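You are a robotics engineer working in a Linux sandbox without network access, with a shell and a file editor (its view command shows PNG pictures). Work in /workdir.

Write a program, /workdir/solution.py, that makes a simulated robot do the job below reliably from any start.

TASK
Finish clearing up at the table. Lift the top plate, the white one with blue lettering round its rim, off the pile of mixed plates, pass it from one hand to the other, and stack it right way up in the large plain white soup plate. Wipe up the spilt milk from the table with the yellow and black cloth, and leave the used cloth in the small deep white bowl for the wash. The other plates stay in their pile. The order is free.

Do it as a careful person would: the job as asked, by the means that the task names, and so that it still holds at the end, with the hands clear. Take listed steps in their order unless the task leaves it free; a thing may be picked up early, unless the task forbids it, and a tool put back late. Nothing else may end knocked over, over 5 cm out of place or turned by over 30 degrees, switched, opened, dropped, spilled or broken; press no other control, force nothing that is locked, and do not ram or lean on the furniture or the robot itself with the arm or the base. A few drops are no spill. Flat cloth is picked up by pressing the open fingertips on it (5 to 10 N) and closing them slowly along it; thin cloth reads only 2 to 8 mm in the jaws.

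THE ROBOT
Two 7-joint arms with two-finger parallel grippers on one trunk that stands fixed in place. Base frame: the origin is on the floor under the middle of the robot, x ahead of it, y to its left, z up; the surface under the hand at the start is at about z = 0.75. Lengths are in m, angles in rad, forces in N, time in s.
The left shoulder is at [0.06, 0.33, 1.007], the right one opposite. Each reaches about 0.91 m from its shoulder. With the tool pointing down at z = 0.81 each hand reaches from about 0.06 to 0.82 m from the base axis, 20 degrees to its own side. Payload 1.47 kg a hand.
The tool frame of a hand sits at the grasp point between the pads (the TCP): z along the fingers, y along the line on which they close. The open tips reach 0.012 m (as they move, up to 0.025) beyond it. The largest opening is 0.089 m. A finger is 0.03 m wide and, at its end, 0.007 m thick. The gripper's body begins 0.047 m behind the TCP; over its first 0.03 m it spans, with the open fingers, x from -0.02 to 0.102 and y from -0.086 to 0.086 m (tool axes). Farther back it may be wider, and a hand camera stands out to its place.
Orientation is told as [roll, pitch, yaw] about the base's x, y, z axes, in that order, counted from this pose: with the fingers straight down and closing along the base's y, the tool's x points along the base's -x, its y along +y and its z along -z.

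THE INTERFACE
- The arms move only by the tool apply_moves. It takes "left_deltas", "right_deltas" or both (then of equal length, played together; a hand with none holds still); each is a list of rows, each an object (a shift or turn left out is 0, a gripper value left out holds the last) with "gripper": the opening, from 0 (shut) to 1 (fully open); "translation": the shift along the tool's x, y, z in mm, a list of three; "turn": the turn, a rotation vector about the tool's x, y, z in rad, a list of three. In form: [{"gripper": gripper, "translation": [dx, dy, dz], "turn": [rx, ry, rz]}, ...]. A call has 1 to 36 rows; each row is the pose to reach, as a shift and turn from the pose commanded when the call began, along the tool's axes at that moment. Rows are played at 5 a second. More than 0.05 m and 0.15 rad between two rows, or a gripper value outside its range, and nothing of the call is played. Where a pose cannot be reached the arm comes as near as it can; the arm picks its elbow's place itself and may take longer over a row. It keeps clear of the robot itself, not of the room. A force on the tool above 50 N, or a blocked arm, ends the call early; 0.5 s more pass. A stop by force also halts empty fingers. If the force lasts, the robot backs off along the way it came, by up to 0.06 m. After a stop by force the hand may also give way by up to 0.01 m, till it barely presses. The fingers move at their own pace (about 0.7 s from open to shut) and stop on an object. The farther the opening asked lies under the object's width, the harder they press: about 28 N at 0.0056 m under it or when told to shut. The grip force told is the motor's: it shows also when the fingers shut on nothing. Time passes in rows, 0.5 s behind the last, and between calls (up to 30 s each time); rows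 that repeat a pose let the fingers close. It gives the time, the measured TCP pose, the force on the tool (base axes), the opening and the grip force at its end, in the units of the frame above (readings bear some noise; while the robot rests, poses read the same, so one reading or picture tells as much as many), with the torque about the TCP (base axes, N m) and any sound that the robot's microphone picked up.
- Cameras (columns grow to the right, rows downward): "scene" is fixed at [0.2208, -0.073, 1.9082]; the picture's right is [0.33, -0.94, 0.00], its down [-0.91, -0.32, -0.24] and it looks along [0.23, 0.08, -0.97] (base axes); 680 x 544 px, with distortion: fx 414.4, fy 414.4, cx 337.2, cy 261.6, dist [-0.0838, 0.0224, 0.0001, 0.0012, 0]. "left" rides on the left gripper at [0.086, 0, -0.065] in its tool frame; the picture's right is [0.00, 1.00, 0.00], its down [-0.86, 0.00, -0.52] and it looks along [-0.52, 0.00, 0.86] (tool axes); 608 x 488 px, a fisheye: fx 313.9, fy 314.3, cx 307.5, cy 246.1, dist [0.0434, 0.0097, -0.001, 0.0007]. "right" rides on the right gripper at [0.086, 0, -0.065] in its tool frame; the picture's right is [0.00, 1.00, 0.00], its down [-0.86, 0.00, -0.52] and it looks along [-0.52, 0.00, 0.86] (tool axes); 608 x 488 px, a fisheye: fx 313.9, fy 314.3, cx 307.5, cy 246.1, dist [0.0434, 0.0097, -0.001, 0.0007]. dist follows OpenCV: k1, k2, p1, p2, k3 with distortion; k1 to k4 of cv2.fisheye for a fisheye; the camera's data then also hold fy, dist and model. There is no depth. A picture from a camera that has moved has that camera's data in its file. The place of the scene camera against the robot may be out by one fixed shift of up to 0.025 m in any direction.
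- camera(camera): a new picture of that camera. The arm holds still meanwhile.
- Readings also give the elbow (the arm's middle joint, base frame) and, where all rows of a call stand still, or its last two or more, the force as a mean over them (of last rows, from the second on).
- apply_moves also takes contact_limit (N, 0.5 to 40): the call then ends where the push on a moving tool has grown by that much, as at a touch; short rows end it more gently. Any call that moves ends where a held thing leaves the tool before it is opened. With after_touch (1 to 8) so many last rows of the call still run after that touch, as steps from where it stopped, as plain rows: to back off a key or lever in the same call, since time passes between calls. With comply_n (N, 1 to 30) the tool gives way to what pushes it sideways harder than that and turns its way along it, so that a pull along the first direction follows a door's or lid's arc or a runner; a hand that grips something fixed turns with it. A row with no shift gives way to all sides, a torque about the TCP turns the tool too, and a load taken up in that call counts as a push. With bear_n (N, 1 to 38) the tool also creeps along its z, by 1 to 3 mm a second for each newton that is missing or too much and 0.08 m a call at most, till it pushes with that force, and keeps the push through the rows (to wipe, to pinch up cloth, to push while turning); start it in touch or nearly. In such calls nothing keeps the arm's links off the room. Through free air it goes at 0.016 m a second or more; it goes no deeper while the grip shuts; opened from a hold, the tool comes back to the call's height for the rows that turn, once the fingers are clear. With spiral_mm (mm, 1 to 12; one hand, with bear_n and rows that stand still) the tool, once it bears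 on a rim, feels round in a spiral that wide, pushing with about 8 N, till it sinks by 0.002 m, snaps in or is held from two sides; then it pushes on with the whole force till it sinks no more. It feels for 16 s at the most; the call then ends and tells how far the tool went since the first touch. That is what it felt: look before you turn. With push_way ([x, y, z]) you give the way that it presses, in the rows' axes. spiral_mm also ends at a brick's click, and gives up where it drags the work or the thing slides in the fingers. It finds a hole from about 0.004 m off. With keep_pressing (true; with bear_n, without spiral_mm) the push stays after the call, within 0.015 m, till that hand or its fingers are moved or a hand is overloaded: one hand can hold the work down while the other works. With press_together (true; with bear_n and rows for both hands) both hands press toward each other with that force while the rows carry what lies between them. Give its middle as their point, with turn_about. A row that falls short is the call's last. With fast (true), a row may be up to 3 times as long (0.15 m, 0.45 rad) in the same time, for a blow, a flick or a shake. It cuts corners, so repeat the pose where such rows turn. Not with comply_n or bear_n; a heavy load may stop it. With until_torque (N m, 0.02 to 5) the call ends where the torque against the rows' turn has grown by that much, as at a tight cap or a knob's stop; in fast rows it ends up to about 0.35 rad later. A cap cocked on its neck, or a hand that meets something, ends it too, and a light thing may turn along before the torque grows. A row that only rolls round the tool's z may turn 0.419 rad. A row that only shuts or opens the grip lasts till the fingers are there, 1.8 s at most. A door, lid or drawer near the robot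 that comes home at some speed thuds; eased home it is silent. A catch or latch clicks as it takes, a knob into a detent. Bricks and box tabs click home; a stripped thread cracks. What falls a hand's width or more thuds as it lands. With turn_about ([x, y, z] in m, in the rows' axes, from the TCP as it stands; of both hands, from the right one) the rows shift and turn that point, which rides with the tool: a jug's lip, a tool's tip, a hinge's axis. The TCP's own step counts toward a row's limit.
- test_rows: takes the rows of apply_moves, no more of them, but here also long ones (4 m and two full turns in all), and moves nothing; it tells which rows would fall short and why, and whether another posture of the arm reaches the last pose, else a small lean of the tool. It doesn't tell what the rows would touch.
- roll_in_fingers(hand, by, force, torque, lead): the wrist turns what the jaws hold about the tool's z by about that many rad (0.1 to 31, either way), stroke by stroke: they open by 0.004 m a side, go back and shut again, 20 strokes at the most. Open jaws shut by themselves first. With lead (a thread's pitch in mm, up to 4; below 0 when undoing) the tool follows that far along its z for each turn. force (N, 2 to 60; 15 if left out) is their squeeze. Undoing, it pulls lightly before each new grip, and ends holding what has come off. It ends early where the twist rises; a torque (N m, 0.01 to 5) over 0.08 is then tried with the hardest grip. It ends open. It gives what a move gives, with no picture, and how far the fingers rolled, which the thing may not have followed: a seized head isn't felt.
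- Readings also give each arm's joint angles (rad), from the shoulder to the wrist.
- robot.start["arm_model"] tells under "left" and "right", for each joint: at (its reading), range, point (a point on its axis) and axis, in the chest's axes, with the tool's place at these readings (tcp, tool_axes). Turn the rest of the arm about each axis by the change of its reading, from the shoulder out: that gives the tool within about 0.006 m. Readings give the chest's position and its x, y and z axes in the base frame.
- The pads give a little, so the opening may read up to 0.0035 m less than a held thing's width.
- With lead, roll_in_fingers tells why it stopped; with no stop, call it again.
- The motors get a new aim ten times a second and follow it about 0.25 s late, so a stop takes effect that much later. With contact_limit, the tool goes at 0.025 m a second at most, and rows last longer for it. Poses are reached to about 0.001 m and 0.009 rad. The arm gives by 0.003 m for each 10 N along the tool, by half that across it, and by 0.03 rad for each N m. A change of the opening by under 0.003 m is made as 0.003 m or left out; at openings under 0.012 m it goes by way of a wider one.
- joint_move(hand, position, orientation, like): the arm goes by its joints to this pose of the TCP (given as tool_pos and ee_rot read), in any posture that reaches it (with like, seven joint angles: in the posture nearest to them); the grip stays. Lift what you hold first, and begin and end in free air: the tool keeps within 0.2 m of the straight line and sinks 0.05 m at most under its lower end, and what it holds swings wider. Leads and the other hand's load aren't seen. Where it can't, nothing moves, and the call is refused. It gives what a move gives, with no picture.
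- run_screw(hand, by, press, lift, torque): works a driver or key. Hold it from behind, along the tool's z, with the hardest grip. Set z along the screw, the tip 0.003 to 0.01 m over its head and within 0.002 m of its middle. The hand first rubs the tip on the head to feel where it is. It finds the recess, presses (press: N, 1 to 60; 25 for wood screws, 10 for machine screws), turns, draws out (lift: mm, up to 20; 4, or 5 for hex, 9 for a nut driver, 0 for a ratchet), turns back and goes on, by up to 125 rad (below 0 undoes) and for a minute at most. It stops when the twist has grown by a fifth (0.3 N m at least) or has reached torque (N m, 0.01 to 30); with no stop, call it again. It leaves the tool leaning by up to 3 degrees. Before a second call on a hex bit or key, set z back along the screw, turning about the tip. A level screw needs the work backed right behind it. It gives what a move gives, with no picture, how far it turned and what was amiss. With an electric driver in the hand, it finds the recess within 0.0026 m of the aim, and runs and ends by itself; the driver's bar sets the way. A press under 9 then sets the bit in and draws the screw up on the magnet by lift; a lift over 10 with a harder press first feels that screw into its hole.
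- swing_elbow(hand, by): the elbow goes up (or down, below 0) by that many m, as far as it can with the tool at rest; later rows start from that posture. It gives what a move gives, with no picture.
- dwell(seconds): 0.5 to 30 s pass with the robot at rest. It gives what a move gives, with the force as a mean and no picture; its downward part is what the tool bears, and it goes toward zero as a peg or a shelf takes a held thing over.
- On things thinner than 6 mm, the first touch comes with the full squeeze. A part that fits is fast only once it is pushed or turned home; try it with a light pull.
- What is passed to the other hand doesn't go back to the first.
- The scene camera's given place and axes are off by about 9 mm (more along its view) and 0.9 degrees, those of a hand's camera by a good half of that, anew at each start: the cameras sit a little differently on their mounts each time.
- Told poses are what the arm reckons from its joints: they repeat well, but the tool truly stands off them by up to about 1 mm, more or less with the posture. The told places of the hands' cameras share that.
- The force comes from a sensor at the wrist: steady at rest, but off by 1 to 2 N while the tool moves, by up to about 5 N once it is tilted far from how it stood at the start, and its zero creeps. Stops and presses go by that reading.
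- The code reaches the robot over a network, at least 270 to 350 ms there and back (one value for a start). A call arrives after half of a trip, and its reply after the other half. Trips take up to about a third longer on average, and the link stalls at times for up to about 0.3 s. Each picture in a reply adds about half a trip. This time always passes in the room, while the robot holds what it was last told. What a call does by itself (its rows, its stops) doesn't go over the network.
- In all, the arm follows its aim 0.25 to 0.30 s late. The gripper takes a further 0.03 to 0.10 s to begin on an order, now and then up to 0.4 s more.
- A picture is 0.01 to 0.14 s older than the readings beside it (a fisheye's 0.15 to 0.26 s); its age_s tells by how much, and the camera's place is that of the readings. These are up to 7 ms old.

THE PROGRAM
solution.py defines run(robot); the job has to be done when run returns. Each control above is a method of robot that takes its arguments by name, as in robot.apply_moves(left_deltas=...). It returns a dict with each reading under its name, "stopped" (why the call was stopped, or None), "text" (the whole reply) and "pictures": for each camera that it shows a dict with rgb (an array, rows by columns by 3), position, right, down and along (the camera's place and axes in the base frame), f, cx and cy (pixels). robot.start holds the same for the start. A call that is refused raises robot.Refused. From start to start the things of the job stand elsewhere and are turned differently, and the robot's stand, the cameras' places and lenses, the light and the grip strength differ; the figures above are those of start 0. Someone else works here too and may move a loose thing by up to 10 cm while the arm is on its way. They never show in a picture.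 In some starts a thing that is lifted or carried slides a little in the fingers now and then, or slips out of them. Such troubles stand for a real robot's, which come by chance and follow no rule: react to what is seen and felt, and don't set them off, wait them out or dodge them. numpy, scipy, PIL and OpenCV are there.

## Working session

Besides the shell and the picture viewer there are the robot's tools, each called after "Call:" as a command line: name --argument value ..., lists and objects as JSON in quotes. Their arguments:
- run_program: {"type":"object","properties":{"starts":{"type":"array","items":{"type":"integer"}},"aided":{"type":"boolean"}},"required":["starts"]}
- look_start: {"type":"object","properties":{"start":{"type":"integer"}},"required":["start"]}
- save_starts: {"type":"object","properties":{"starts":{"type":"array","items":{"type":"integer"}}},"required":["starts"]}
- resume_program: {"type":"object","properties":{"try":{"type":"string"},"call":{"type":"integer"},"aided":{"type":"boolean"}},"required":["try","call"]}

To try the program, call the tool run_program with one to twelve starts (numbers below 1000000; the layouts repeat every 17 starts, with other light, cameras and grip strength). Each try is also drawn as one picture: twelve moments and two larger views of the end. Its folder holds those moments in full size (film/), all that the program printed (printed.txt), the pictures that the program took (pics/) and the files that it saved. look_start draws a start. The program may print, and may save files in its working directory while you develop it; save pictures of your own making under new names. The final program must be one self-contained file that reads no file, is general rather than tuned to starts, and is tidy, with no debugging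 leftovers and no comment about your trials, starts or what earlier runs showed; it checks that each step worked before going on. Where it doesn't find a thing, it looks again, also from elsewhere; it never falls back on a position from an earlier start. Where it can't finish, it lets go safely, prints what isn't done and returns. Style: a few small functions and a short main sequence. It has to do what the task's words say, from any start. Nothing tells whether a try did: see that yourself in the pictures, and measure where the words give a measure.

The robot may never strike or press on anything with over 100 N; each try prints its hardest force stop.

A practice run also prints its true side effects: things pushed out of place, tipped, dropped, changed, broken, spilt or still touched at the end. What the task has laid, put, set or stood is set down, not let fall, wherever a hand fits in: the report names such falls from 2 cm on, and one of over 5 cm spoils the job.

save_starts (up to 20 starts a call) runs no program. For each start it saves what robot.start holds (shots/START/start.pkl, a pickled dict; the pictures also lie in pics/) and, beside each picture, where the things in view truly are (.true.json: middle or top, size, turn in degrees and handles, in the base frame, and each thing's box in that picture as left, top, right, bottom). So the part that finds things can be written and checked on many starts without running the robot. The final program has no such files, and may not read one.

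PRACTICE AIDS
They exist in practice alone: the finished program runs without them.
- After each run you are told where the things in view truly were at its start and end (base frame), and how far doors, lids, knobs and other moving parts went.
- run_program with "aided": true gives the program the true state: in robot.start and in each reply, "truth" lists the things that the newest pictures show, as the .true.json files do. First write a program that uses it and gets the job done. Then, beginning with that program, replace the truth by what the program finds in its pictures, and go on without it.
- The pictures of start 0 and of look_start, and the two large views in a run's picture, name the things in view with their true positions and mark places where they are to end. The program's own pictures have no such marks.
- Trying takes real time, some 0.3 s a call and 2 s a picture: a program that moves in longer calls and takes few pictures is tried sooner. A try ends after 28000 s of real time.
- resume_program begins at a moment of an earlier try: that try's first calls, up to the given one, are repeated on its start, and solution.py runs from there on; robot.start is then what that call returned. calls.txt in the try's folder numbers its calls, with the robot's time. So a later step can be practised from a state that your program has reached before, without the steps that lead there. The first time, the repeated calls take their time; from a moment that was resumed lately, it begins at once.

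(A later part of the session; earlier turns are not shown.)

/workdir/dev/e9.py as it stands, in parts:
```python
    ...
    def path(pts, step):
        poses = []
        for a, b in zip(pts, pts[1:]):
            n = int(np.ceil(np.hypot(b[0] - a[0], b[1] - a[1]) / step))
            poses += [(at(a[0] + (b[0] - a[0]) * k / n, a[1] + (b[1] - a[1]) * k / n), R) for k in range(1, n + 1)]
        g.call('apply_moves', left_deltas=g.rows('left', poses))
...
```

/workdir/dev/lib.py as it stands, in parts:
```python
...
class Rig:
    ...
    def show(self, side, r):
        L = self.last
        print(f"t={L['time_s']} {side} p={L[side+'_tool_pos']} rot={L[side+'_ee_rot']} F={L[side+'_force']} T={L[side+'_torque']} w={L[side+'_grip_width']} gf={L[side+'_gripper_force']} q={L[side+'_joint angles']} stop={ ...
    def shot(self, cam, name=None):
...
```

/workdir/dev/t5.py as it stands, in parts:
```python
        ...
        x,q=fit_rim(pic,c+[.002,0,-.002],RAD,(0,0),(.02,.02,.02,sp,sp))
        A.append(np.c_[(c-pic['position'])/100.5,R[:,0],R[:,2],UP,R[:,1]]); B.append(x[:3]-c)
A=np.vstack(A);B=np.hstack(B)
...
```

```bash
cd /workdir; cat > dev/p1.py <<'EOF'
"""Clears the table: wipes up the milk, leaves the cloth in the bowl, and stacks the lettered plate in the soup plate."""
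import cv2
import numpy as np
from scipy.spatial.transform import Rotation

UP = np.array([0.0, 0.0, 1.0])
DOWN = np.diag([-1.0, 1.0, -1.0])            # tool axes at zero roll, pitch and yaw
CAMERA = np.array([0.086, 0.0, -0.065])      # hand camera, in the tool frame
OPEN = 0.0887                                # largest opening
TIP = 0.0247                                 # nearly shut fingertips, beyond the TCP
TABLE = 0.75
AREA = np.array([0.6, -0.02, TABLE]), 0.62   # middle and half width of the part of the table that is searched

PLATE_RADIUS, PLATE_HEIGHT = 0.1003, 0.035   # the radius of the white face, inside the gold edge
SOUP_RADIUS, SOUP_HEIGHT = 0.116, 0.037
BOWL_RADIUS, BOWL_HEIGHT = 0.075, 0.067
FLANGE = 0.32                                # slope of the lettered plate's flange
GRIP_RADIUS = 0.079                          # fingertips to the plate's middle in a deep grip
PASS_POINT = np.array([0.64, 0.12, 0.92])
PASS_HEADING = 0.92


class Failed(Exception):
    """A step could not be done."""


# ---------------------------------------------------------------- geometry

def turn(vector):
    return Rotation.from_rotvec(vector).as_matrix()


def along(heading):
    return np.array([np.cos(heading), np.sin(heading), 0.0])


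def at_height(point, z):
    return np.array([point[0], point[1], z])


def apart(a, b):
    return np.hypot(a[0] - b[0], a[1] - b[1])


def pointing_down(heading, pitch=0.0):
    """Tool axes with the fingers down and the camera looking along the heading."""
    return Rotation.from_euler('yz', [pitch, heading]).as_matrix() @ DOWN


def ring(radius, tilt=(0, 0), count=24):
    angles = np.arange(count) * 2 * np.pi / count
    return radius * np.c_[np.cos(angles), np.sin(angles), np.zeros(count)] @ turn([*tilt, 0]).T


def lattice(middle, reach, step):
    """Points round the middle, out to reach, for each of the three axes."""
    axes = [m + np.arange(-int(r / s), int(r / s) + 1) * s for m, r, s in zip(middle, reach, step)]
    return np.stack(np.meshgrid(*axes, indexing='ij'), -1)


# ---------------------------------------------------------------- pictures

def take_picture(robot, camera):
    pic = dict(robot.camera(camera=camera)['pictures'][camera])
    pic['axes'] = np.array([pic['right'], pic['down'], pic['along']]).T
    pic['rgb'] = cv2.GaussianBlur(pic['rgb'].astype(np.float32), (0, 0), 0.8)
    return pic


def corrected(pic, fix):
    """The picture with its camera shifted and turned, in the camera's own axes."""
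    return {**pic, 'position': pic['position'] + pic['axes'] @ fix[:3], 'axes': pic['axes'] @ turn(fix[3:])}


def project(pic, points):
    v, k = (points - pic['position']) @ pic['axes'], pic['dist']
    if pic['model'] == 'fisheye':
        r = np.hypot(v[..., 0], v[..., 1]) + 1e-12
        angle = np.arctan2(r, v[..., 2])
        scale = angle * np.polyval([*k[3::-1], 1], angle ** 2) / r
        x, y, unseen = v[..., 0] * scale, v[..., 1] * scale, angle > 1.05
    else:
        a, b = (v[..., i] / np.maximum(v[..., 2], 1e-6) for i in (0, 1))
        q = np.minimum(a * a + b * b, 3.0)
        scale = np.polyval([k[4], k[1], k[0], 1], q)
        x = a * scale + 2 * k[2] * a * b + k[3] * (q + 2 * a * a)
        y = b * scale + 2 * k[3] * a * b + k[2] * (q + 2 * b * b)
        unseen = q > 2.0
    pixels = np.stack([pic['f'] * x + pic['cx'], pic['fy'] * y + pic['cy']], -1)
    pixels[unseen] = -100.0
    return pixels


def sample(image, pixels):
    """The image's values at these pixels, NaN outside of it."""
    count = pixels.size // 2
    block = np.resize(pixels.astype(np.float32), (count // 1000 + 1, 1000, 2))
    values = cv2.remap(image, block, None, cv2.INTER_LINEAR, borderValue=(np.nan,) * 3)
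    return values.reshape(-1, *image.shape[2:])[:count].reshape(pixels.shape[:-1] + image.shape[2:])


def colours(pic, points):
    """Red, green and blue at these points of the room."""
    return np.moveaxis(sample(pic['rgb'], project(pic, points)), -1, 0)


def fit_outline(image, outline, guess, spread, reaches, contrast):
    """Fits an outline to where the image falls off. outline(x) gives its pixels and pixels just outside.

    Returns x and the share of the outline that lies on an edge."""
    x = np.array(guess, float)
    for reach in reaches:
        edge, outside = outline(x)
        normal = (outside - edge) / (np.linalg.norm(outside - edge, axis=1, keepdims=True) + 1e-9)
        offsets = np.arange(-reach - 1.5, reach + 1.6, 0.25)
        profile = sample(image, edge[:, None] + offsets[:, None] * normal[:, None])
        drop, offsets = np.nan_to_num(profile[:, :-12] - profile[:, 12:]), offsets[6:-6]
        best = np.argmax(drop * (1 - 0.4 * (offsets / reach) ** 2), axis=1)
        clear = drop[np.arange(len(edge)), best] > contrast
        slope = np.array([((outline(x + e)[0] - edge) * normal).sum(1) for e in 1e-4 * np.eye(len(x))]).T * 1e4
        miss = offsets[best]
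        for scale in (reach, reach / 2, reach / 4, reach / 4):
            weighted = slope.T * clear / (1 + (miss / max(scale, 0.7)) ** 2)
            step = np.linalg.solve(weighted @ slope + np.diag(spread ** -2),
                                   weighted @ offsets[best] + (guess - x) / spread ** 2)
            miss = offsets[best] - slope @ step
        x += step
    return x, np.mean(clear & (np.abs(miss) < 1.5))


def finger_outline():
    """Points on the outline of the open fingers as their camera sees it, and the way out (tool frame, m)."""
    lines = (([16.5, 50.8, -3.2], [16.5, 50.8, 9.3], [0, 1, 0], 8),
             ([16.5, 50.8, 9.3], [16.5, 44.35, 9.3], [0, 0, 1], 6),
             ([16.5, 44.35, 10.6], [-13.5, 44.35, 10.6], [0, 0, 1], 12),
             ([-13.5, 44.35, 9.3], [-13.5, 44.35, -21.2], [-1, 0, 0], 12))
    one = np.array([(point, out) for a, b, out, n in lines for point in np.linspace(a, b, n + 4)[2:-2]])
    both = np.concatenate([one, one * [1, -1, 1]]) / 1000
    return both[:, 0], both[:, 1]


def camera_fix(pic, tcp, axes):
    """How far a hand camera sits off its told place, judged by where it shows the open fingers."""
    red, blue = pic['rgb'][..., 0], pic['rgb'][..., 2]
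    dark = -np.log(red + np.maximum(red - blue, 0) + 10)
    edge, out = (points @ axes.T for points in finger_outline())
    edge += tcp
    shifts = lattice(np.zeros(3), (0.018, 0.018, 0.036), (0.001, 0.001, 0.002)).reshape(-1, 1, 3)
    inner, outer = (sample(dark, project(pic, (edge + k * out)[::3] - shifts @ pic['axes'].T)) for k in (-1.6, 1.6))
    shift = shifts[np.argmax(np.clip(np.nan_to_num(inner - outer), -0.4, 0.4).sum(1)), 0]
    return fit_outline(dark, lambda fix: project(corrected(pic, fix), np.array([edge, edge + out])),
                       np.r_[shift, 0, 0, 0], np.array([0.01, 0.01, 0.01, 0.001, 0.001, 0.003]), (6, 3, 2), 0.15)


# ---------------------------------------------------------------- finding things

def rim_scores(pic, middles, radius, tilt):
    """For each middle, how much of the circle round it has white inside and something darker outside."""
    red, green, blue = colours(pic, middles[:, None] + ring(radius - 0.008, tilt))
    outside = colours(pic, middles[:, None] + ring(radius + 0.007, tilt))[2]
    white = blue > 0.55 * (np.maximum(red, green) + 15)
    return np.nan_to_num(np.clip(np.log((blue + 10) / (outside + 10)) / 0.4, -0.3, 1) * white).mean(1)


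def fit_rim(pic, rim, radius, spread):
    """Refines a rim: the place of its middle and its tilt about x and y."""
    reach = max(0.008 * pic['f'] / np.linalg.norm(rim[:3] - pic['position']), 3)
    return fit_outline(np.log(pic['rgb'][..., 2] + 10),
                       lambda x: project(pic, x[:3] + np.array([ring(r, x[3:], 120) for r in (radius, radius + 0.001)])),
                       rim, np.array(spread), (reach, max(reach / 2, 3), 3, 2), 0.08)


def rims(pic, radius, middles, spread, tilt=(0, 0)):
    """The clearest rims of white dishes with their middle among these, each with its clearness."""
    middles = middles.reshape(-1, 3)
    scores = rim_scores(pic, middles, radius, tilt)
    found = []
    while scores.max() > 0.45 and len(found) < 4:
        best = middles[np.argmax(scores)]
        found.append(fit_rim(pic, np.r_[best, tilt], radius, spread))
        scores[np.linalg.norm(middles - best, axis=1) < 0.03] = 0
    return sorted(found, key=lambda item: -item[1])


def lettering(pic, rim):
    """The share of the way round the flange that bears dark blue marks."""
    band = rim[:3] + np.array([ring(r, rim[3:], 180) for r in np.linspace(0.078, 0.096, 10)])
    red, green, blue = np.log(np.nan_to_num(colours(pic, band)) + 10)
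    ground = np.argmax(red, axis=0), np.arange(180)
    darker, bluer = red[ground] - red, blue - red - (blue - red)[ground]
    return np.mean(((darker > 0.1) & (darker < 1.3) & (bluer > 0.06) & (bluer > 0.25 * darker)).any(0))


def find_plate(pic, near, reach):
    """The rim of the lettered plate, on the pile or on the table."""
    middles = lattice(at_height(near, TABLE + 0.08), (reach, reach, 0.046), (0.008, 0.008, 0.015))
    found = rims(pic, PLATE_RADIUS, middles, (0.02, 0.02, 0.02, 0.02, 0.02))
    return next((rim for rim, clear in found if clear > 0.6 and lettering(pic, rim) > 0.12), None)


def find_dish(pic, near, reach, radius, height):
    """The middle of the rim of a plain white dish that stands on the table."""
    middles = lattice(at_height(near, TABLE + height), (reach, reach, 0), (0.006, 0.006, 1))
    found = rims(pic, radius, middles, (0.02, 0.02, 0.0005, 0.001, 0.001))
    return next((rim[:3] for rim, clear in found if clear > 0.5), None)


def find_soup_plate(pic, near, reach):
    return find_dish(pic, near, reach, SOUP_RADIUS, SOUP_HEIGHT)


def find_bowl(pic, near, reach):
    return find_dish(pic, near, reach, BOWL_RADIUS, BOWL_HEIGHT)


def plan_view(pic, near, reach, z):
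    """A level plane in 2 mm cells: their places, then their colours, NaN where the fingers may hide them."""
    points = lattice(at_height(near, z), (reach, reach, 0), (0.002, 0.002, 1))[:, :, 0]
    hidden = project(pic, points)[..., 1] > pic.get('finger_row', np.inf)
    return points, np.where(hidden, np.nan, colours(pic, points))


def morph(mask, operation, size):
    disc = cv2.getStructuringElement(cv2.MORPH_ELLIPSE, (size, size))
    return cv2.morphologyEx(mask.astype(np.uint8), operation, disc) > 0


def patches(mask, least):
    """The connected parts of a mask that have this many cells at least, the largest first."""
    labels = cv2.connectedComponents(mask.astype(np.uint8))[1]
    sizes = np.bincount(labels.ravel())
    return [labels == k for k in np.argsort(-sizes) if k and sizes[k] >= least]


def cloth_cells(pic, near, reach, z=TABLE + 0.025):
    """Where the cloth covers a level plane: its yellow side and the black that adjoins it."""
    points, (red, green, blue) = plan_view(pic, near, reach, z)
    yellow = morph((green > 0.76 * red) & (green < 1.1 * red) & (blue < 0.4 * green) & (green > 45), cv2.MORPH_OPEN, 3)
    black = (blue > 0.65 * red) & (blue > 0.65 * green) & (green < 100)
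    for patch in patches(morph(yellow, cv2.MORPH_CLOSE, 11), 120)[:1]:
        close = np.linalg.norm(points - points[patch].mean(0), axis=-1) < 0.13
        whole = morph(morph(patch | (black & close), cv2.MORPH_CLOSE, 7), cv2.MORPH_OPEN, 5)
        return points[max(patches(whole, 1), key=lambda part: (part & patch).sum())]
    return None


def find_cloth(pic, near, reach):
    cells = cloth_cells(pic, near, reach)
    return None if cells is None else cells.mean(0)


def milk_cells(pic, near, reach, least):
    """The largest whitish patch that lies flat on the brown table."""
    points, (red, green, blue) = plan_view(pic, near, reach, TABLE)
    brown = (red > 1.15 * green) & (red > 1.5 * blue)
    white = (blue > 0.72 * np.maximum(red, green)) & (blue > 0.6 * np.median(np.r_[red[brown], 100]))
    for patch in patches(morph(white, cv2.MORPH_OPEN, 3), least):
        border = morph(patch, cv2.MORPH_DILATE, 13) & ~morph(patch, cv2.MORPH_DILATE, 7)
        if patch.sum() < 3800 and brown[border].mean() > 0.7:
            return points[patch]
    return None


def find_milk(pic, near, reach):
    cells = milk_cells(pic, near, reach, 400)
    return None if cells is None else cells.mean(0)
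EOF
cat > dev/t6.py <<'EOF'
import sys; sys.path.insert(0,'dev')
import pickle, glob, time, json
from p1 import *
np.set_printoptions(precision=0, suppress=True, linewidth=200)
class FakeRobot:
    def __init__(s,pic): s.pic=pic
    def camera(s,camera): return {'pictures':{camera:s.pic}}
def load(f):
    d=pickle.load(open(f,'rb')); side=f[:-4].split('_')[-1]; L=d['last']
    pic=take_picture(FakeRobot(d['pic']),side)
    if side=='scene': return d,pic,None,None
    return d,pic,np.array(L[side+'_tool_pos']),Rotation.from_euler('xyz',L[side+'_ee_rot']).as_matrix()@DOWN
def fixes(run):
    out={'scene':np.zeros(6)}
    for side,t in (('left','pile_07_left'),('right','cloth_05_right')):
        d,pic,p,R=load(f'{run}/{t}.pkl'); out[side]=camera_fix(pic,p,R)[0]
    return out
def truths(s):
    T={}
    for f in glob.glob(f'shots/{s}/pics/*.true.json'):
        j=json.load(open(f)); j=j if isinstance(j,list) else next(v for v in j.values() if isinstance(v,list))
        for t in j: T[t['name']]=np.array(t.get('centre',t.get('middle')))
    k=T['microfibre cloth']
    return [T['lettered plate']+UP*.0178,T['large soup plate']+UP*.0185,T['cereal bowl']+UP*.033,k,k+[-.19,.165,-.018]]
F=[find_plate,find_soup_plate,find_bowl,find_cloth,find_milk]
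def row(pic,T):
    o=[]
    for f,t in zip(F,T):
        x=f(pic,*AREA); o.append('%-16s'%('-' if x is None else str((x[:3]-t)*1000)))
    return ' '.join(o)
if __name__=='__main__':
  for run in sorted(glob.glob('runs/00[67]*')):
    fx=fixes(run); T=truths(int(run.split('start')[1]))
    for t in ('survey_01_scene','watch_02_left','survey_03_right','cloth_04_right','pile_07_left'):
        d,pic,p,R=load(f'{run}/{t}.pkl'); pic=corrected(pic,fx[t.split('_')[-1]])
        if p is not None and t!='watch_02_left': pic['finger_row']=project(pic,(p+R@[.0165,0,.012])[None])[0,1]
        t0=time.time(); print('%-8s %-16s'%(run[9:],t),row(pic,T),round(time.time()-t0,1))
EOF
python3 dev/t6.py
```

```text
start0   survey_01_scene  [-40.   4.  28.] [-29.  13.  -0.] [-29.  10.   0.] [-41.  13.   7.] [-11.   7.   0.] 1.1
start0   watch_02_left    [-1. -0. -2.]    [-5.  3.  0.]    [ 1. -2.  0.]    [-7.  8.  7.]    [15. -7.  0.]    1.0
start0   survey_03_right  -                -                [0. 1. 1.]       [-16.  -1.   7.] [17. -6.  0.]    1.1
start0   cloth_04_right   -                [-1. -1. -1.]    -                [2. 2. 7.]       -                1.1
start0   pile_07_left     [-5.  3. -1.]    [-4.  7.  0.]    [ 361. -189.   -0.] -                -                1.1
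start1   survey_01_scene  [-22.  -2.  28.] [-18.  -2.  -0.] [-17.  -9.   0.] [-22.   5.   7.] [ -5. -14.   0.] 0.9
start1   watch_02_left    -                [-3.  4.  0.]    [-0.  7.  0.]    [-3. 13.  7.]    [18. -4.  0.]    0.8
start1   survey_03_right  -                -                [0. 0. 2.]       [-15.   0.   7.] [16. -7.  0.]    1.0
start1   cloth_04_right   -                [-1. -1. -0.]    -                [4. 3. 7.]       -                1.1
start1   pile_07_left     [1. 1. 1.]       [-1.  5.  0.]    [ 242. -205.   -0.] -                -                0.9
start11  survey_01_scene  [-10.   1.  12.] [-0.  3. -0.]    [ 3. -7.  0.]    [-6.  4.  7.]    [17. -9.  0.]    1.0
start11  watch_02_left    [-6.  2.  4.]    [ 46. 398.  -1.] [-4.  9.  0.]    [-8. 13.  7.]    [13. -4.  0.]    0.9
start11  survey_03_right  -                -                [ 3. -1.  0.]    [-16.   3.   7.] [19. -6.  0.]    1.0
start11  cloth_04_right   -                [ 0. -0.  1.]    -                [7. 2. 7.]       -                0.9
start11  pile_07_left     [-4.  4. -1.]    [-5. 13. -0.]    -                -                -                1.1
start13  survey_01_scene  [-14. -13.   7.] [ -8. -16.  -0.] [-10. -27.   0.] [ -9. -13.   7.] [  5. -29.   0.] 0.8
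start13  watch_02_left    [-2.  1. -2.]    [-11.  11.  -0.] [-5. 12.  0.]    [-9. 20.  7.]    [13. -1.  0.]    1.0
start13  survey_03_right  -                -                [2. 2. 1.]       [-36.   6.   7.] [19. -4.  0.]    0.9
start13  cloth_04_right   -                [1. 1. 0.]       [ 2.  1. -0.]    [1. 4. 7.]       -                1.0
start13  pile_07_left     [0. 3. 0.]       [-2. 13. -0.]    [ 7. 13.  0.]    -                -                0.9
start14  survey_01_scene  [ -6. -19.  17.] [ -4. -22.  -0.] [ -8. -19.   0.] [-12. -14.   7.] [  8. -29.   0.] 0.9
start14  watch_02_left    -                [-6. -5.  0.]    [-5. -8.  0.]    [-7. -1.  7.]    [ 10. -18.   0.] 0.9
start14  survey_03_right  -                -                [-0. -4.  1.]    [-36.   2.   7.] [ 12. -13.   0.] 1.0
start14  cloth_04_right   -                [-1. -2. -1.]    -                [-1. -1.  7.]    -                0.9
start14  pile_07_left     [-5.  2. -4.]    [-10.   7.  -0.] -                -                -                1.1
start2   survey_01_scene  [-12.  -3.  33.] [-17. 416.  -1.] [-26. -16.   0.] [-22. -12.   7.] [ -8. -23.   0.] 0.8
start2   watch_02_left    [-2.  3.  4.]    [-4.  9.  0.]    [ 3. 11.  0.]    [-2. 17.  7.]    [16. -5.  0.]    1.0
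start2   survey_03_right  -                -                [0. 3. 1.]       [-20.   4.   7.] [13. -5.  0.]    0.9
start2   cloth_04_right   -                [-2.  1.  0.]    -                [-0.  4.  7.]    -                1.0
start2   pile_07_left     [-2.  4. -1.]    [-2. 10.  0.]    [ 377. -361.    0.] -                -                0.9
start5   survey_01_scene  [ 5. -0. 14.]    [ 9.  3. -0.]    [10.  2.  0.]    [5. 7. 7.]       [22. -9.  0.]    0.9
start5   watch_02_left    [-2.  1.  2.]    [-1.  2.  0.]    [ 1. -3.  0.]    [1. 3. 7.]       [ 15. -13.   0.] 0.9
start5   survey_03_right  -                -                [ 3. -1.  1.]    [-15.   1.   7.] [ 16. -11.   0.] 1.0
start5   cloth_04_right   -                [ 1. -1. -0.]    -                [ 3. -0.  7.]    -                0.9
start5   pile_07_left     [-0. -2. -0.]    [-2.  0.  0.]    -                -                -                0.9
start7   survey_01_scene  [-15.  25.  10.] [-10.  27.  -0.] [-7. 25.  0.]    [-24.  29.   7.] [ 8. 18.  0.]    1.0
start7   watch_02_left    -                [-9. 11. -0.]    [ 2. 14.  0.]    [-8. 15.  7.]    [15. -1.  0.]    0.9
start7   survey_03_right  -                -                [1. 1. 1.]       [-14.   1.   7.] [18. -6.  0.]    1.0
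start7   cloth_04_right   -                [ 1. -1.  0.]    -                [-0.  2.  7.]    -                1.0
start7   pile_07_left     [-4.  6. -1.]    [-2. 13.  0.]    [ 374. -146.    0.] -                -                1.1
start9   survey_01_scene  [-15. -16.  19.] [-12. -20.  -0.] [-20. -33.   0.] [-16. -19.   7.] [ -2. -32.   0.] 1.1
start9   watch_02_left    [-0. -5. -3.]    [-3. -4.  0.]    [ -3. -13.   0.] [-3. -3.  7.]    [ 15. -15.   0.] 0.9
start9   survey_03_right  -                -                [ 3. -2.  1.]    [-19.   1.   7.] [ 16. -11.   0.] 1.0
start9   cloth_04_right   -                [-0. -1. -1.]    -                [1. 1. 7.]       -                0.9
start9   pile_07_left     [-2. -1. -2.]    [-8.  4. -0.]    [ 333. -325.    0.] -                -                0.9
```

```bash
cd /workdir; python3 - <<'EOF'
s=open('dev/p1.py').read()
s=s.replace('''    found = rims(pic, PLATE_RADIUS, middles, (0.02, 0.02, 0.02, 0.02, 0.02))
    return next((rim for rim, clear in found if clear > 0.6 and lettering(pic, rim) > 0.12), None)


def find_dish(pic, near, reach, radius, height):''','''    return lettered(pic, rims(pic, PLATE_RADIUS, middles, (0.02, 0.02, 0.02, 0.03, 0.03)))


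def find_held_plate(pic, hand):
    """The rim of the plate in this hand, where it may have slid or sagged."""
    found = []
    for sag in (0.0, 0.12, 0.24, 0.36):
        tilt = sag * hand.sign * hand.axes[:, 0]
        middle = hand.tip() + turn(tilt) @ (0.084 * hand.ahead() + 0.006 * UP)
        middles = lattice(middle, (0.03, 0.03, 0.013), (0.006, 0.006, 0.006))
        found += rims(pic, PLATE_RADIUS, middles, (0.02, 0.02, 0.02, 0.1, 0.1), tilt[:2])[:2]
    return lettered(pic, sorted(found, key=lambda item: -item[1]))


def find_dish(pic, near, reach, radius, height, least):''')
s=s.replace('''def find_plate(pic, near, reach):''','''def lettered(pic, found):
    return next((rim for rim, clear in found if clear > 0.65 and lettering(pic, rim) > 0.12), None)


def find_plate(pic, near, reach):''')
s=s.replace('''    return next((rim[:3] for rim, clear in found if clear > 0.5), None)


def find_soup_plate(pic, near, reach):
    return find_dish(pic, near, reach, SOUP_RADIUS, SOUP_HEIGHT)


def find_bowl(pic, near, reach):
    return find_dish(pic, near, reach, BOWL_RADIUS, BOWL_HEIGHT)
''','''    return next((rim[:3] for rim, clear in found if clear > least and lettering(pic, rim) < 0.12), None)


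def find_soup_plate(pic, near, reach, least=0.7):
    return find_dish(pic, near, reach, SOUP_RADIUS, SOUP_HEIGHT, least)


def find_bowl(pic, near, reach, least=0.7):
    return find_dish(pic, near, reach, BOWL_RADIUS, BOWL_HEIGHT, least)
''')
open('dev/p1.py','w').write(s)
EOF
cat > dev/t7.py <<'EOF'
import sys; sys.path.insert(0,'dev')
from t6 import *
np.set_printoptions(precision=2)
class H:
    def __init__(s,L,side):
        s.sign=1 if side=='left' else -1; s.tcp=np.array(L[side+'_tool_pos']); s.axes=Rotation.from_euler('xyz',L[side+'_ee_rot']).as_matrix()@DOWN
    def tip(s): return s.tcp+TIP*s.axes[:,2]
    def ahead(s): return along(np.arctan2(s.axes[1,2],s.axes[0,2]))
def tr(d,name): return next((t for t in d['truth'] if t['name']==name),None)
for run in sorted(glob.glob('runs/00[67]*')):
    fx=fixes(run); T=truths(int(run.split('start')[1]))
    for t in ('survey_01_scene','watch_02_left','pile_07_left','soup_17_left','done_22_left'):
        d,pic,p,R=load(f'{run}/{t}.pkl'); pic=corrected(pic,fx[t.split('_')[-1]])
        o=''
        for nm,r,h,tt in (('S',SOUP_RADIUS,SOUP_HEIGHT,T[1]),('B',BOWL_RADIUS,BOWL_HEIGHT,T[2])):
            m=lattice(at_height(AREA[0],TABLE+h),(.62,.62,0),(.006,.006,1))
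            o+=' | '+nm+' '+' '.join('%s%.2f/%.2f'%('*' if apart(x,tt)<.045 else '',q,lettering(pic,x)) for x,q in rims(pic,r,m,(0.02, 0.02, 0.0005, 0.001, 0.001)))
        m=lattice(at_height(AREA[0],TABLE+.08),(.62,.62,.046),(.008,.008,.015)); tt=tr(d,'lettered plate'); tt=tt['centre'] if tt else T[0]
        o+=' | P '+' '.join('%s%.2f/%.2f'%('*' if apart(x,tt)<.045 else '',q,lettering(pic,x)) for x,q in rims(pic,PLATE_RADIUS,m,(0.02, 0.02, 0.02, 0.03, 0.03)))
        print(run[9:],t[:8],o)
    for t,side in (('pass_11_right','left'),('pass_13_right','left'),('pass_15_left','right'),('soup_17_left','right')):
        d,pic,p,R=load(f'{run}/{t}.pkl'); pic=corrected(pic,fx[t.split('_')[-1]])
        x=find_held_plate(pic,H(d['last'],side)); a=tr(d,'lettered plate')
        print('    ',t[:7],None if x is None else (np.round((x[:3]-a['centre']-turn([*x[3:],0])@UP*.0178)*1000),round(np.degrees(np.hypot(*x[3:]))),a['tilt'],round(lettering(pic,x),2)),end='')
    print()
EOF
python3 dev/t7.py 2>&1 | sed 's/np.float64//g; s/array//g'
```

```text
start0 survey_0  | S *1.00/0.00 0.66/0.04 | B *1.00/0.19 0.56/0.01 0.47/0.00 0.47/0.22 | P *1.00/0.14 *1.00/0.14 *1.00/0.14 *1.00/0.13
start0 watch_02  | S *1.00/0.00 0.60/0.09 | B *0.94/0.01 0.55/0.02 0.48/0.00 0.47/0.03 | P 1.00/0.00 1.00/0.00 1.00/0.00 *0.62/0.21
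start0 pile_07_  | S *1.00/0.00 0.52/0.03 | B 0.68/0.01 0.38/0.19 0.30/0.25 | P 1.00/0.00 1.00/0.00 1.00/0.00 *0.91/0.38
start0 soup_17_  | S *0.62/0.03 0.52/0.05 0.48/0.00 0.48/0.13 | B 0.55/0.03 0.53/0.11 0.47/0.07 0.44/0.05 | P *0.96/0.30 0.62/0.05 0.62/0.05 0.57/0.04
start0 done_22_  | S *1.00/0.34 | B 0.60/0.10 0.47/0.14 0.39/0.07 0.37/0.19 | P 1.00/0.27 1.00/0.28 *0.83/0.26 0.70/0.00
     pass_11 (([ 1.,  3., -2.]), 2, 1, (0.29))     pass_13 (([ 1.,  3., -1.]), 1, 1, (0.32))     pass_15 (([-0., -1., -2.]), 1, 1, (0.32))     soup_17 (([-1.,  1.,  0.]), 1, 1, (0.3))
start1 survey_0  | S *1.00/0.07 0.97/0.41 0.46/0.01 | B *1.00/0.14 0.49/0.02 0.47/0.04 0.46/0.19 | P *1.00/0.42 *1.00/0.42 *1.00/0.42 1.00/0.00
start1 watch_02  | S *1.00/0.00 | B *1.00/0.13 0.66/0.11 0.49/0.13 0.42/0.02 | P 1.00/0.00 1.00/0.00 1.00/0.00 0.50/0.00
start1 pile_07_  | S *1.00/0.00 0.57/0.03 | B 0.70/0.00 0.49/0.05 *0.45/0.03 0.25/0.20 | P 1.00/0.00 *1.00/0.40 1.00/0.00 1.00/0.00
start1 soup_17_  | S *0.62/0.02 0.60/0.05 0.45/0.06 | B *0.72/0.24 0.56/0.09 0.52/0.02 0.49/0.07 | P *0.95/0.37 0.65/0.09 0.62/0.02 0.62/0.07
start1 done_22_  | S *1.00/0.38 0.41/0.04 | B *0.75/0.07 0.40/0.08 0.35/0.17 | P 1.00/0.40 0.99/0.40 *0.85/0.31 0.62/0.18
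     pass_11 (([ 1., -0.,  1.]), 1, 1, (0.33))     pass_13 (([2., 0., 1.]), 1, 1, (0.29))     pass_15 (([ 0., -2., -1.]), 1, 1, (0.39))     soup_17 (([ 1., -1.,  2.]), 1, 1, (0.37))
start11 survey_0  | S *1.00/0.00 0.95/0.13 0.57/0.11 | B *1.00/0.15 0.47/0.22 0.43/0.06 0.42/0.17 | P *1.00/0.18 *1.00/0.18 *1.00/0.18 *1.00/0.18
start11 watch_02  | S 1.00/0.14 *1.00/0.00 | B *0.99/0.05 0.60/0.03 0.46/0.09 0.37/0.01 | P *1.00/0.22 1.00/0.00 1.00/0.00 1.00/0.00
start11 pile_07_  | S *1.00/0.00 0.74/0.07 | B *0.48/0.03 0.35/0.20 | P 1.00/0.00 1.00/0.00 1.00/0.00 *0.96/0.34
start11 soup_17_  | S *0.62/0.06 0.53/0.09 0.43/0.03 0.42/0.08 | B *0.75/0.00 0.60/0.13 0.59/0.15 0.50/0.25 | P *0.97/0.28 0.85/0.12 0.82/0.13 0.64/0.02
start11 done_22_  | S *1.00/0.28 0.42/0.04 | B *0.72/0.04 0.57/0.02 0.39/0.08 0.36/0.24 | P 1.00/0.25 1.00/0.25 *0.84/0.24 0.83/0.14
     pass_11 (([ 0.,  2., -0.]), 2, 1, (0.28))     pass_13 (([ 2.,  4., -1.]), 2, 1, (0.28))     pass_15 (([-2.,  3.,  1.]), 0, 1, (0.31))     soup_17 (([-1., -0.,  1.]), 1, 1, (0.29))
start13 survey_0  | S *1.00/0.00 0.77/0.28 | B *1.00/0.21 0.51/0.02 0.47/0.01 0.40/0.14 | P *1.00/0.37 *1.00/0.37 *1.00/0.36 1.00/0.00
start13 watch_02  | S *1.00/0.00 0.68/0.09 0.53/0.00 | B *1.00/0.08 0.68/0.02 0.57/0.03 0.55/0.01 | P 1.00/0.00 1.00/0.00 1.00/0.00 *0.70/0.18
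start13 pile_07_  | S *0.99/0.00 0.73/0.07 | B *0.80/0.05 0.62/0.01 0.28/0.18 | P 1.00/0.00 *1.00/0.36 1.00/0.00 1.00/0.00
start13 soup_17_  | S *0.62/0.03 0.38/0.08 | B *0.70/0.17 0.63/0.06 0.59/0.04 0.56/0.12 | P *0.98/0.33 0.66/0.13 0.62/0.04 0.53/0.06
start13 done_22_  | S *1.00/0.33 | B *0.72/0.12 0.62/0.03 0.52/0.02 0.36/0.11 | P 1.00/0.30 1.00/0.30 *0.85/0.36 *0.66/0.31
     pass_11 (([2., 1., 0.]), 1, 1, (0.34))     pass_13 (([2., 3., 0.]), 2, 1, (0.35))     pass_15 (([ 0.,  1., -0.]), 0, 1, (0.37))     soup_17 (([ 1.,  1., -0.]), 1, 1, (0.33))
start14 survey_0  | S *0.99/0.00 0.58/0.21 0.47/0.25 | B *0.97/0.14 0.44/0.22 0.38/0.02 0.30/0.05 | P *1.00/0.33 *1.00/0.32 *1.00/0.32 1.00/0.00
start14 watch_02  | S *0.88/0.00 0.57/0.07 0.52/0.00 | B *0.81/0.11 0.65/0.03 0.54/0.00 0.44/0.16 | P 1.00/0.00 1.00/0.00 1.00/0.00 1.00/0.00
start14 pile_07_  | S *1.00/0.00 0.99/0.10 | B 0.30/0.23 | P 1.00/0.00 1.00/0.00 1.00/0.00 *0.94/0.43
start14 soup_17_  | S 0.68/0.07 0.63/0.16 *0.62/0.04 0.52/0.09 | B 0.63/0.06 0.57/0.02 0.52/0.07 0.47/0.11 | P *0.96/0.36 *0.96/0.35 0.62/0.06 0.62/0.04
start14 done_22_  | S *1.00/0.38 | B 0.57/0.01 0.38/0.23 0.37/0.16 0.36/0.09 | P 1.00/0.48 1.00/0.48 *0.87/0.35 0.57/0.18
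     pass_11 (([-0., -0., -2.]), 1, 1, (0.31))     pass_13 (([ 0.,  1., -2.]), 1, 1, (0.31))     pass_15 (([-3., -1., -3.]), 2, 1, (0.39))     soup_17 (([-3., -1., -2.]), 1, 1, (0.37))
start2 survey_0  | S 0.97/0.17 *0.64/0.00 | B *0.88/0.08 0.47/0.12 0.37/0.15 0.37/0.03 | P 1.00/0.00 *0.98/0.30 *0.97/0.29 *0.97/0.29
start2 watch_02  | S *1.00/0.00 0.92/0.13 | B *0.91/0.01 0.63/0.12 0.49/0.00 0.43/0.13 | P 1.00/0.00 1.00/0.00 1.00/0.00 *0.93/0.27
start2 pile_07_  | S *1.00/0.00 0.78/0.06 | B 0.53/0.02 0.28/0.15 | P 1.00/0.00 1.00/0.00 1.00/0.00 *0.97/0.39
start2 soup_17_  | S *0.61/0.07 0.41/0.04 | B 0.69/0.09 0.68/0.13 0.64/0.12 0.59/0.11 | P *0.97/0.28 0.64/0.04 0.63/0.04 0.55/0.17
start2 done_22_  | S *1.00/0.31 | B 0.47/0.00 0.42/0.08 0.37/0.20 | P 1.00/0.28 1.00/0.29 *0.86/0.29 *0.68/0.26
     pass_11 (([-1.,  3.,  1.]), 3, 1, (0.31))     pass_13 (([0., 4., 2.]), 2, 1, (0.29))     pass_15 (([-0.,  1.,  1.]), 1, 2, (0.32))     soup_17 (([ 1., -6., -3.]), 2, 1, (0.29))
start5 survey_0  | S *1.00/0.00 1.00/0.20 0.58/0.21 0.54/0.04 | B *0.98/0.40 0.47/0.17 0.45/0.01 0.41/0.10 | P *1.00/0.27 *1.00/0.28 *1.00/0.28 *1.00/0.28
start5 watch_02  | S *1.00/0.00 0.99/0.17 | B *0.98/0.17 0.60/0.05 0.47/0.16 0.45/0.04 | P 1.00/0.00 1.00/0.00 *1.00/0.32 1.00/0.00
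start5 pile_07_  | S *0.92/0.00 0.66/0.04 | B 0.32/0.16 0.32/0.27 | P 1.00/0.00 1.00/0.00 *1.00/0.37 1.00/0.00
start5 soup_17_  | S *0.68/0.12 0.38/0.18 | B 0.66/0.00 0.53/0.12 0.39/0.08 | P 0.72/0.07 *0.71/0.09 *0.67/0.05 0.62/0.08
start5 done_22_  | S *1.00/0.27 | B 0.68/0.00 *0.57/0.08 0.37/0.24 0.35/0.14 | P *1.00/0.33 *0.97/0.32 *0.82/0.24 *0.66/0.21
     pass_11 None     pass_13 None     pass_15 None     soup_17 (([-1., -6., -0.]), 25, 25, (0.3))
start7 survey_0  | S *1.00/0.00 0.70/0.21 0.64/0.21 | B *0.99/0.54 0.48/0.28 0.40/0.08 0.38/0.03 | P *1.00/0.24 *1.00/0.25 *1.00/0.25 1.00/0.00
start7 watch_02  | S *1.00/0.00 0.50/0.03 | B *0.86/0.05 0.62/0.03 0.61/0.13 0.47/0.05 | P 1.00/0.00 1.00/0.00 1.00/0.00 1.00/0.00
start7 pile_07_  | S *1.00/0.00 0.82/0.08 | B 0.58/0.01 0.50/0.08 0.36/0.21 0.34/0.19 | P 1.00/0.00 1.00/0.00 1.00/0.00 *0.95/0.33
start7 soup_17_  | S 0.72/0.07 *0.62/0.03 0.61/0.03 0.53/0.08 | B *0.75/0.08 0.68/0.22 0.66/0.04 0.60/0.07 | P *0.96/0.27 *0.96/0.28 0.62/0.06 0.62/0.06
start7 done_22_  | S *1.00/0.33 | B *0.65/0.03 0.50/0.07 0.41/0.07 0.39/0.22 | P 1.00/0.34 1.00/0.34 *0.79/0.22 *0.71/0.23
     pass_11 (([-0.,  1., -1.]), 1, 1, (0.33))     pass_13 (([-0.,  2.,  0.]), 2, 1, (0.26))     pass_15 (([ 1.,  0., -3.]), 2, 1, (0.33))     soup_17 (([1., 2., 1.]), 1, 1, (0.27))
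start9 survey_0  | S *0.97/0.00 0.57/0.25 | B *1.00/0.01 0.56/0.01 0.51/0.11 0.44/0.11 | P 1.00/0.00 *0.99/0.33 *0.99/0.32 *0.97/0.34
start9 watch_02  | S *0.91/0.00 0.69/0.13 | B *0.91/0.06 0.54/0.03 0.53/0.11 0.52/0.02 | P 1.00/0.00 1.00/0.00 1.00/0.00 *0.71/0.27
start9 pile_07_  | S *1.00/0.00 0.98/0.09 | B 0.68/0.02 0.52/0.18 0.35/0.24 | P 1.00/0.00 *1.00/0.37 1.00/0.00 1.00/0.00
start9 soup_17_  | S *0.63/0.05 0.54/0.13 0.52/0.06 0.42/0.08 | B 0.69/0.15 0.54/0.27 0.48/0.13 0.47/0.14 | P *0.95/0.37 0.70/0.02 0.70/0.04 0.63/0.05
start9 done_22_  | S *1.00/0.34 | B 0.73/0.24 *0.63/0.11 0.49/0.13 0.37/0.25 | P 1.00/0.34 1.00/0.33 *0.86/0.32 0.68/0.00
     pass_11 (([ 1., -2., -0.]), 1, 1, (0.28))     pass_13 (([ 1.,  1., -0.]), 0, 1, (0.28))     pass_15 (([-5., -1., -3.]), 2, 1, (0.38))     soup_17 (([-5., -3., -3.]), 1, 1, (0.37))
```

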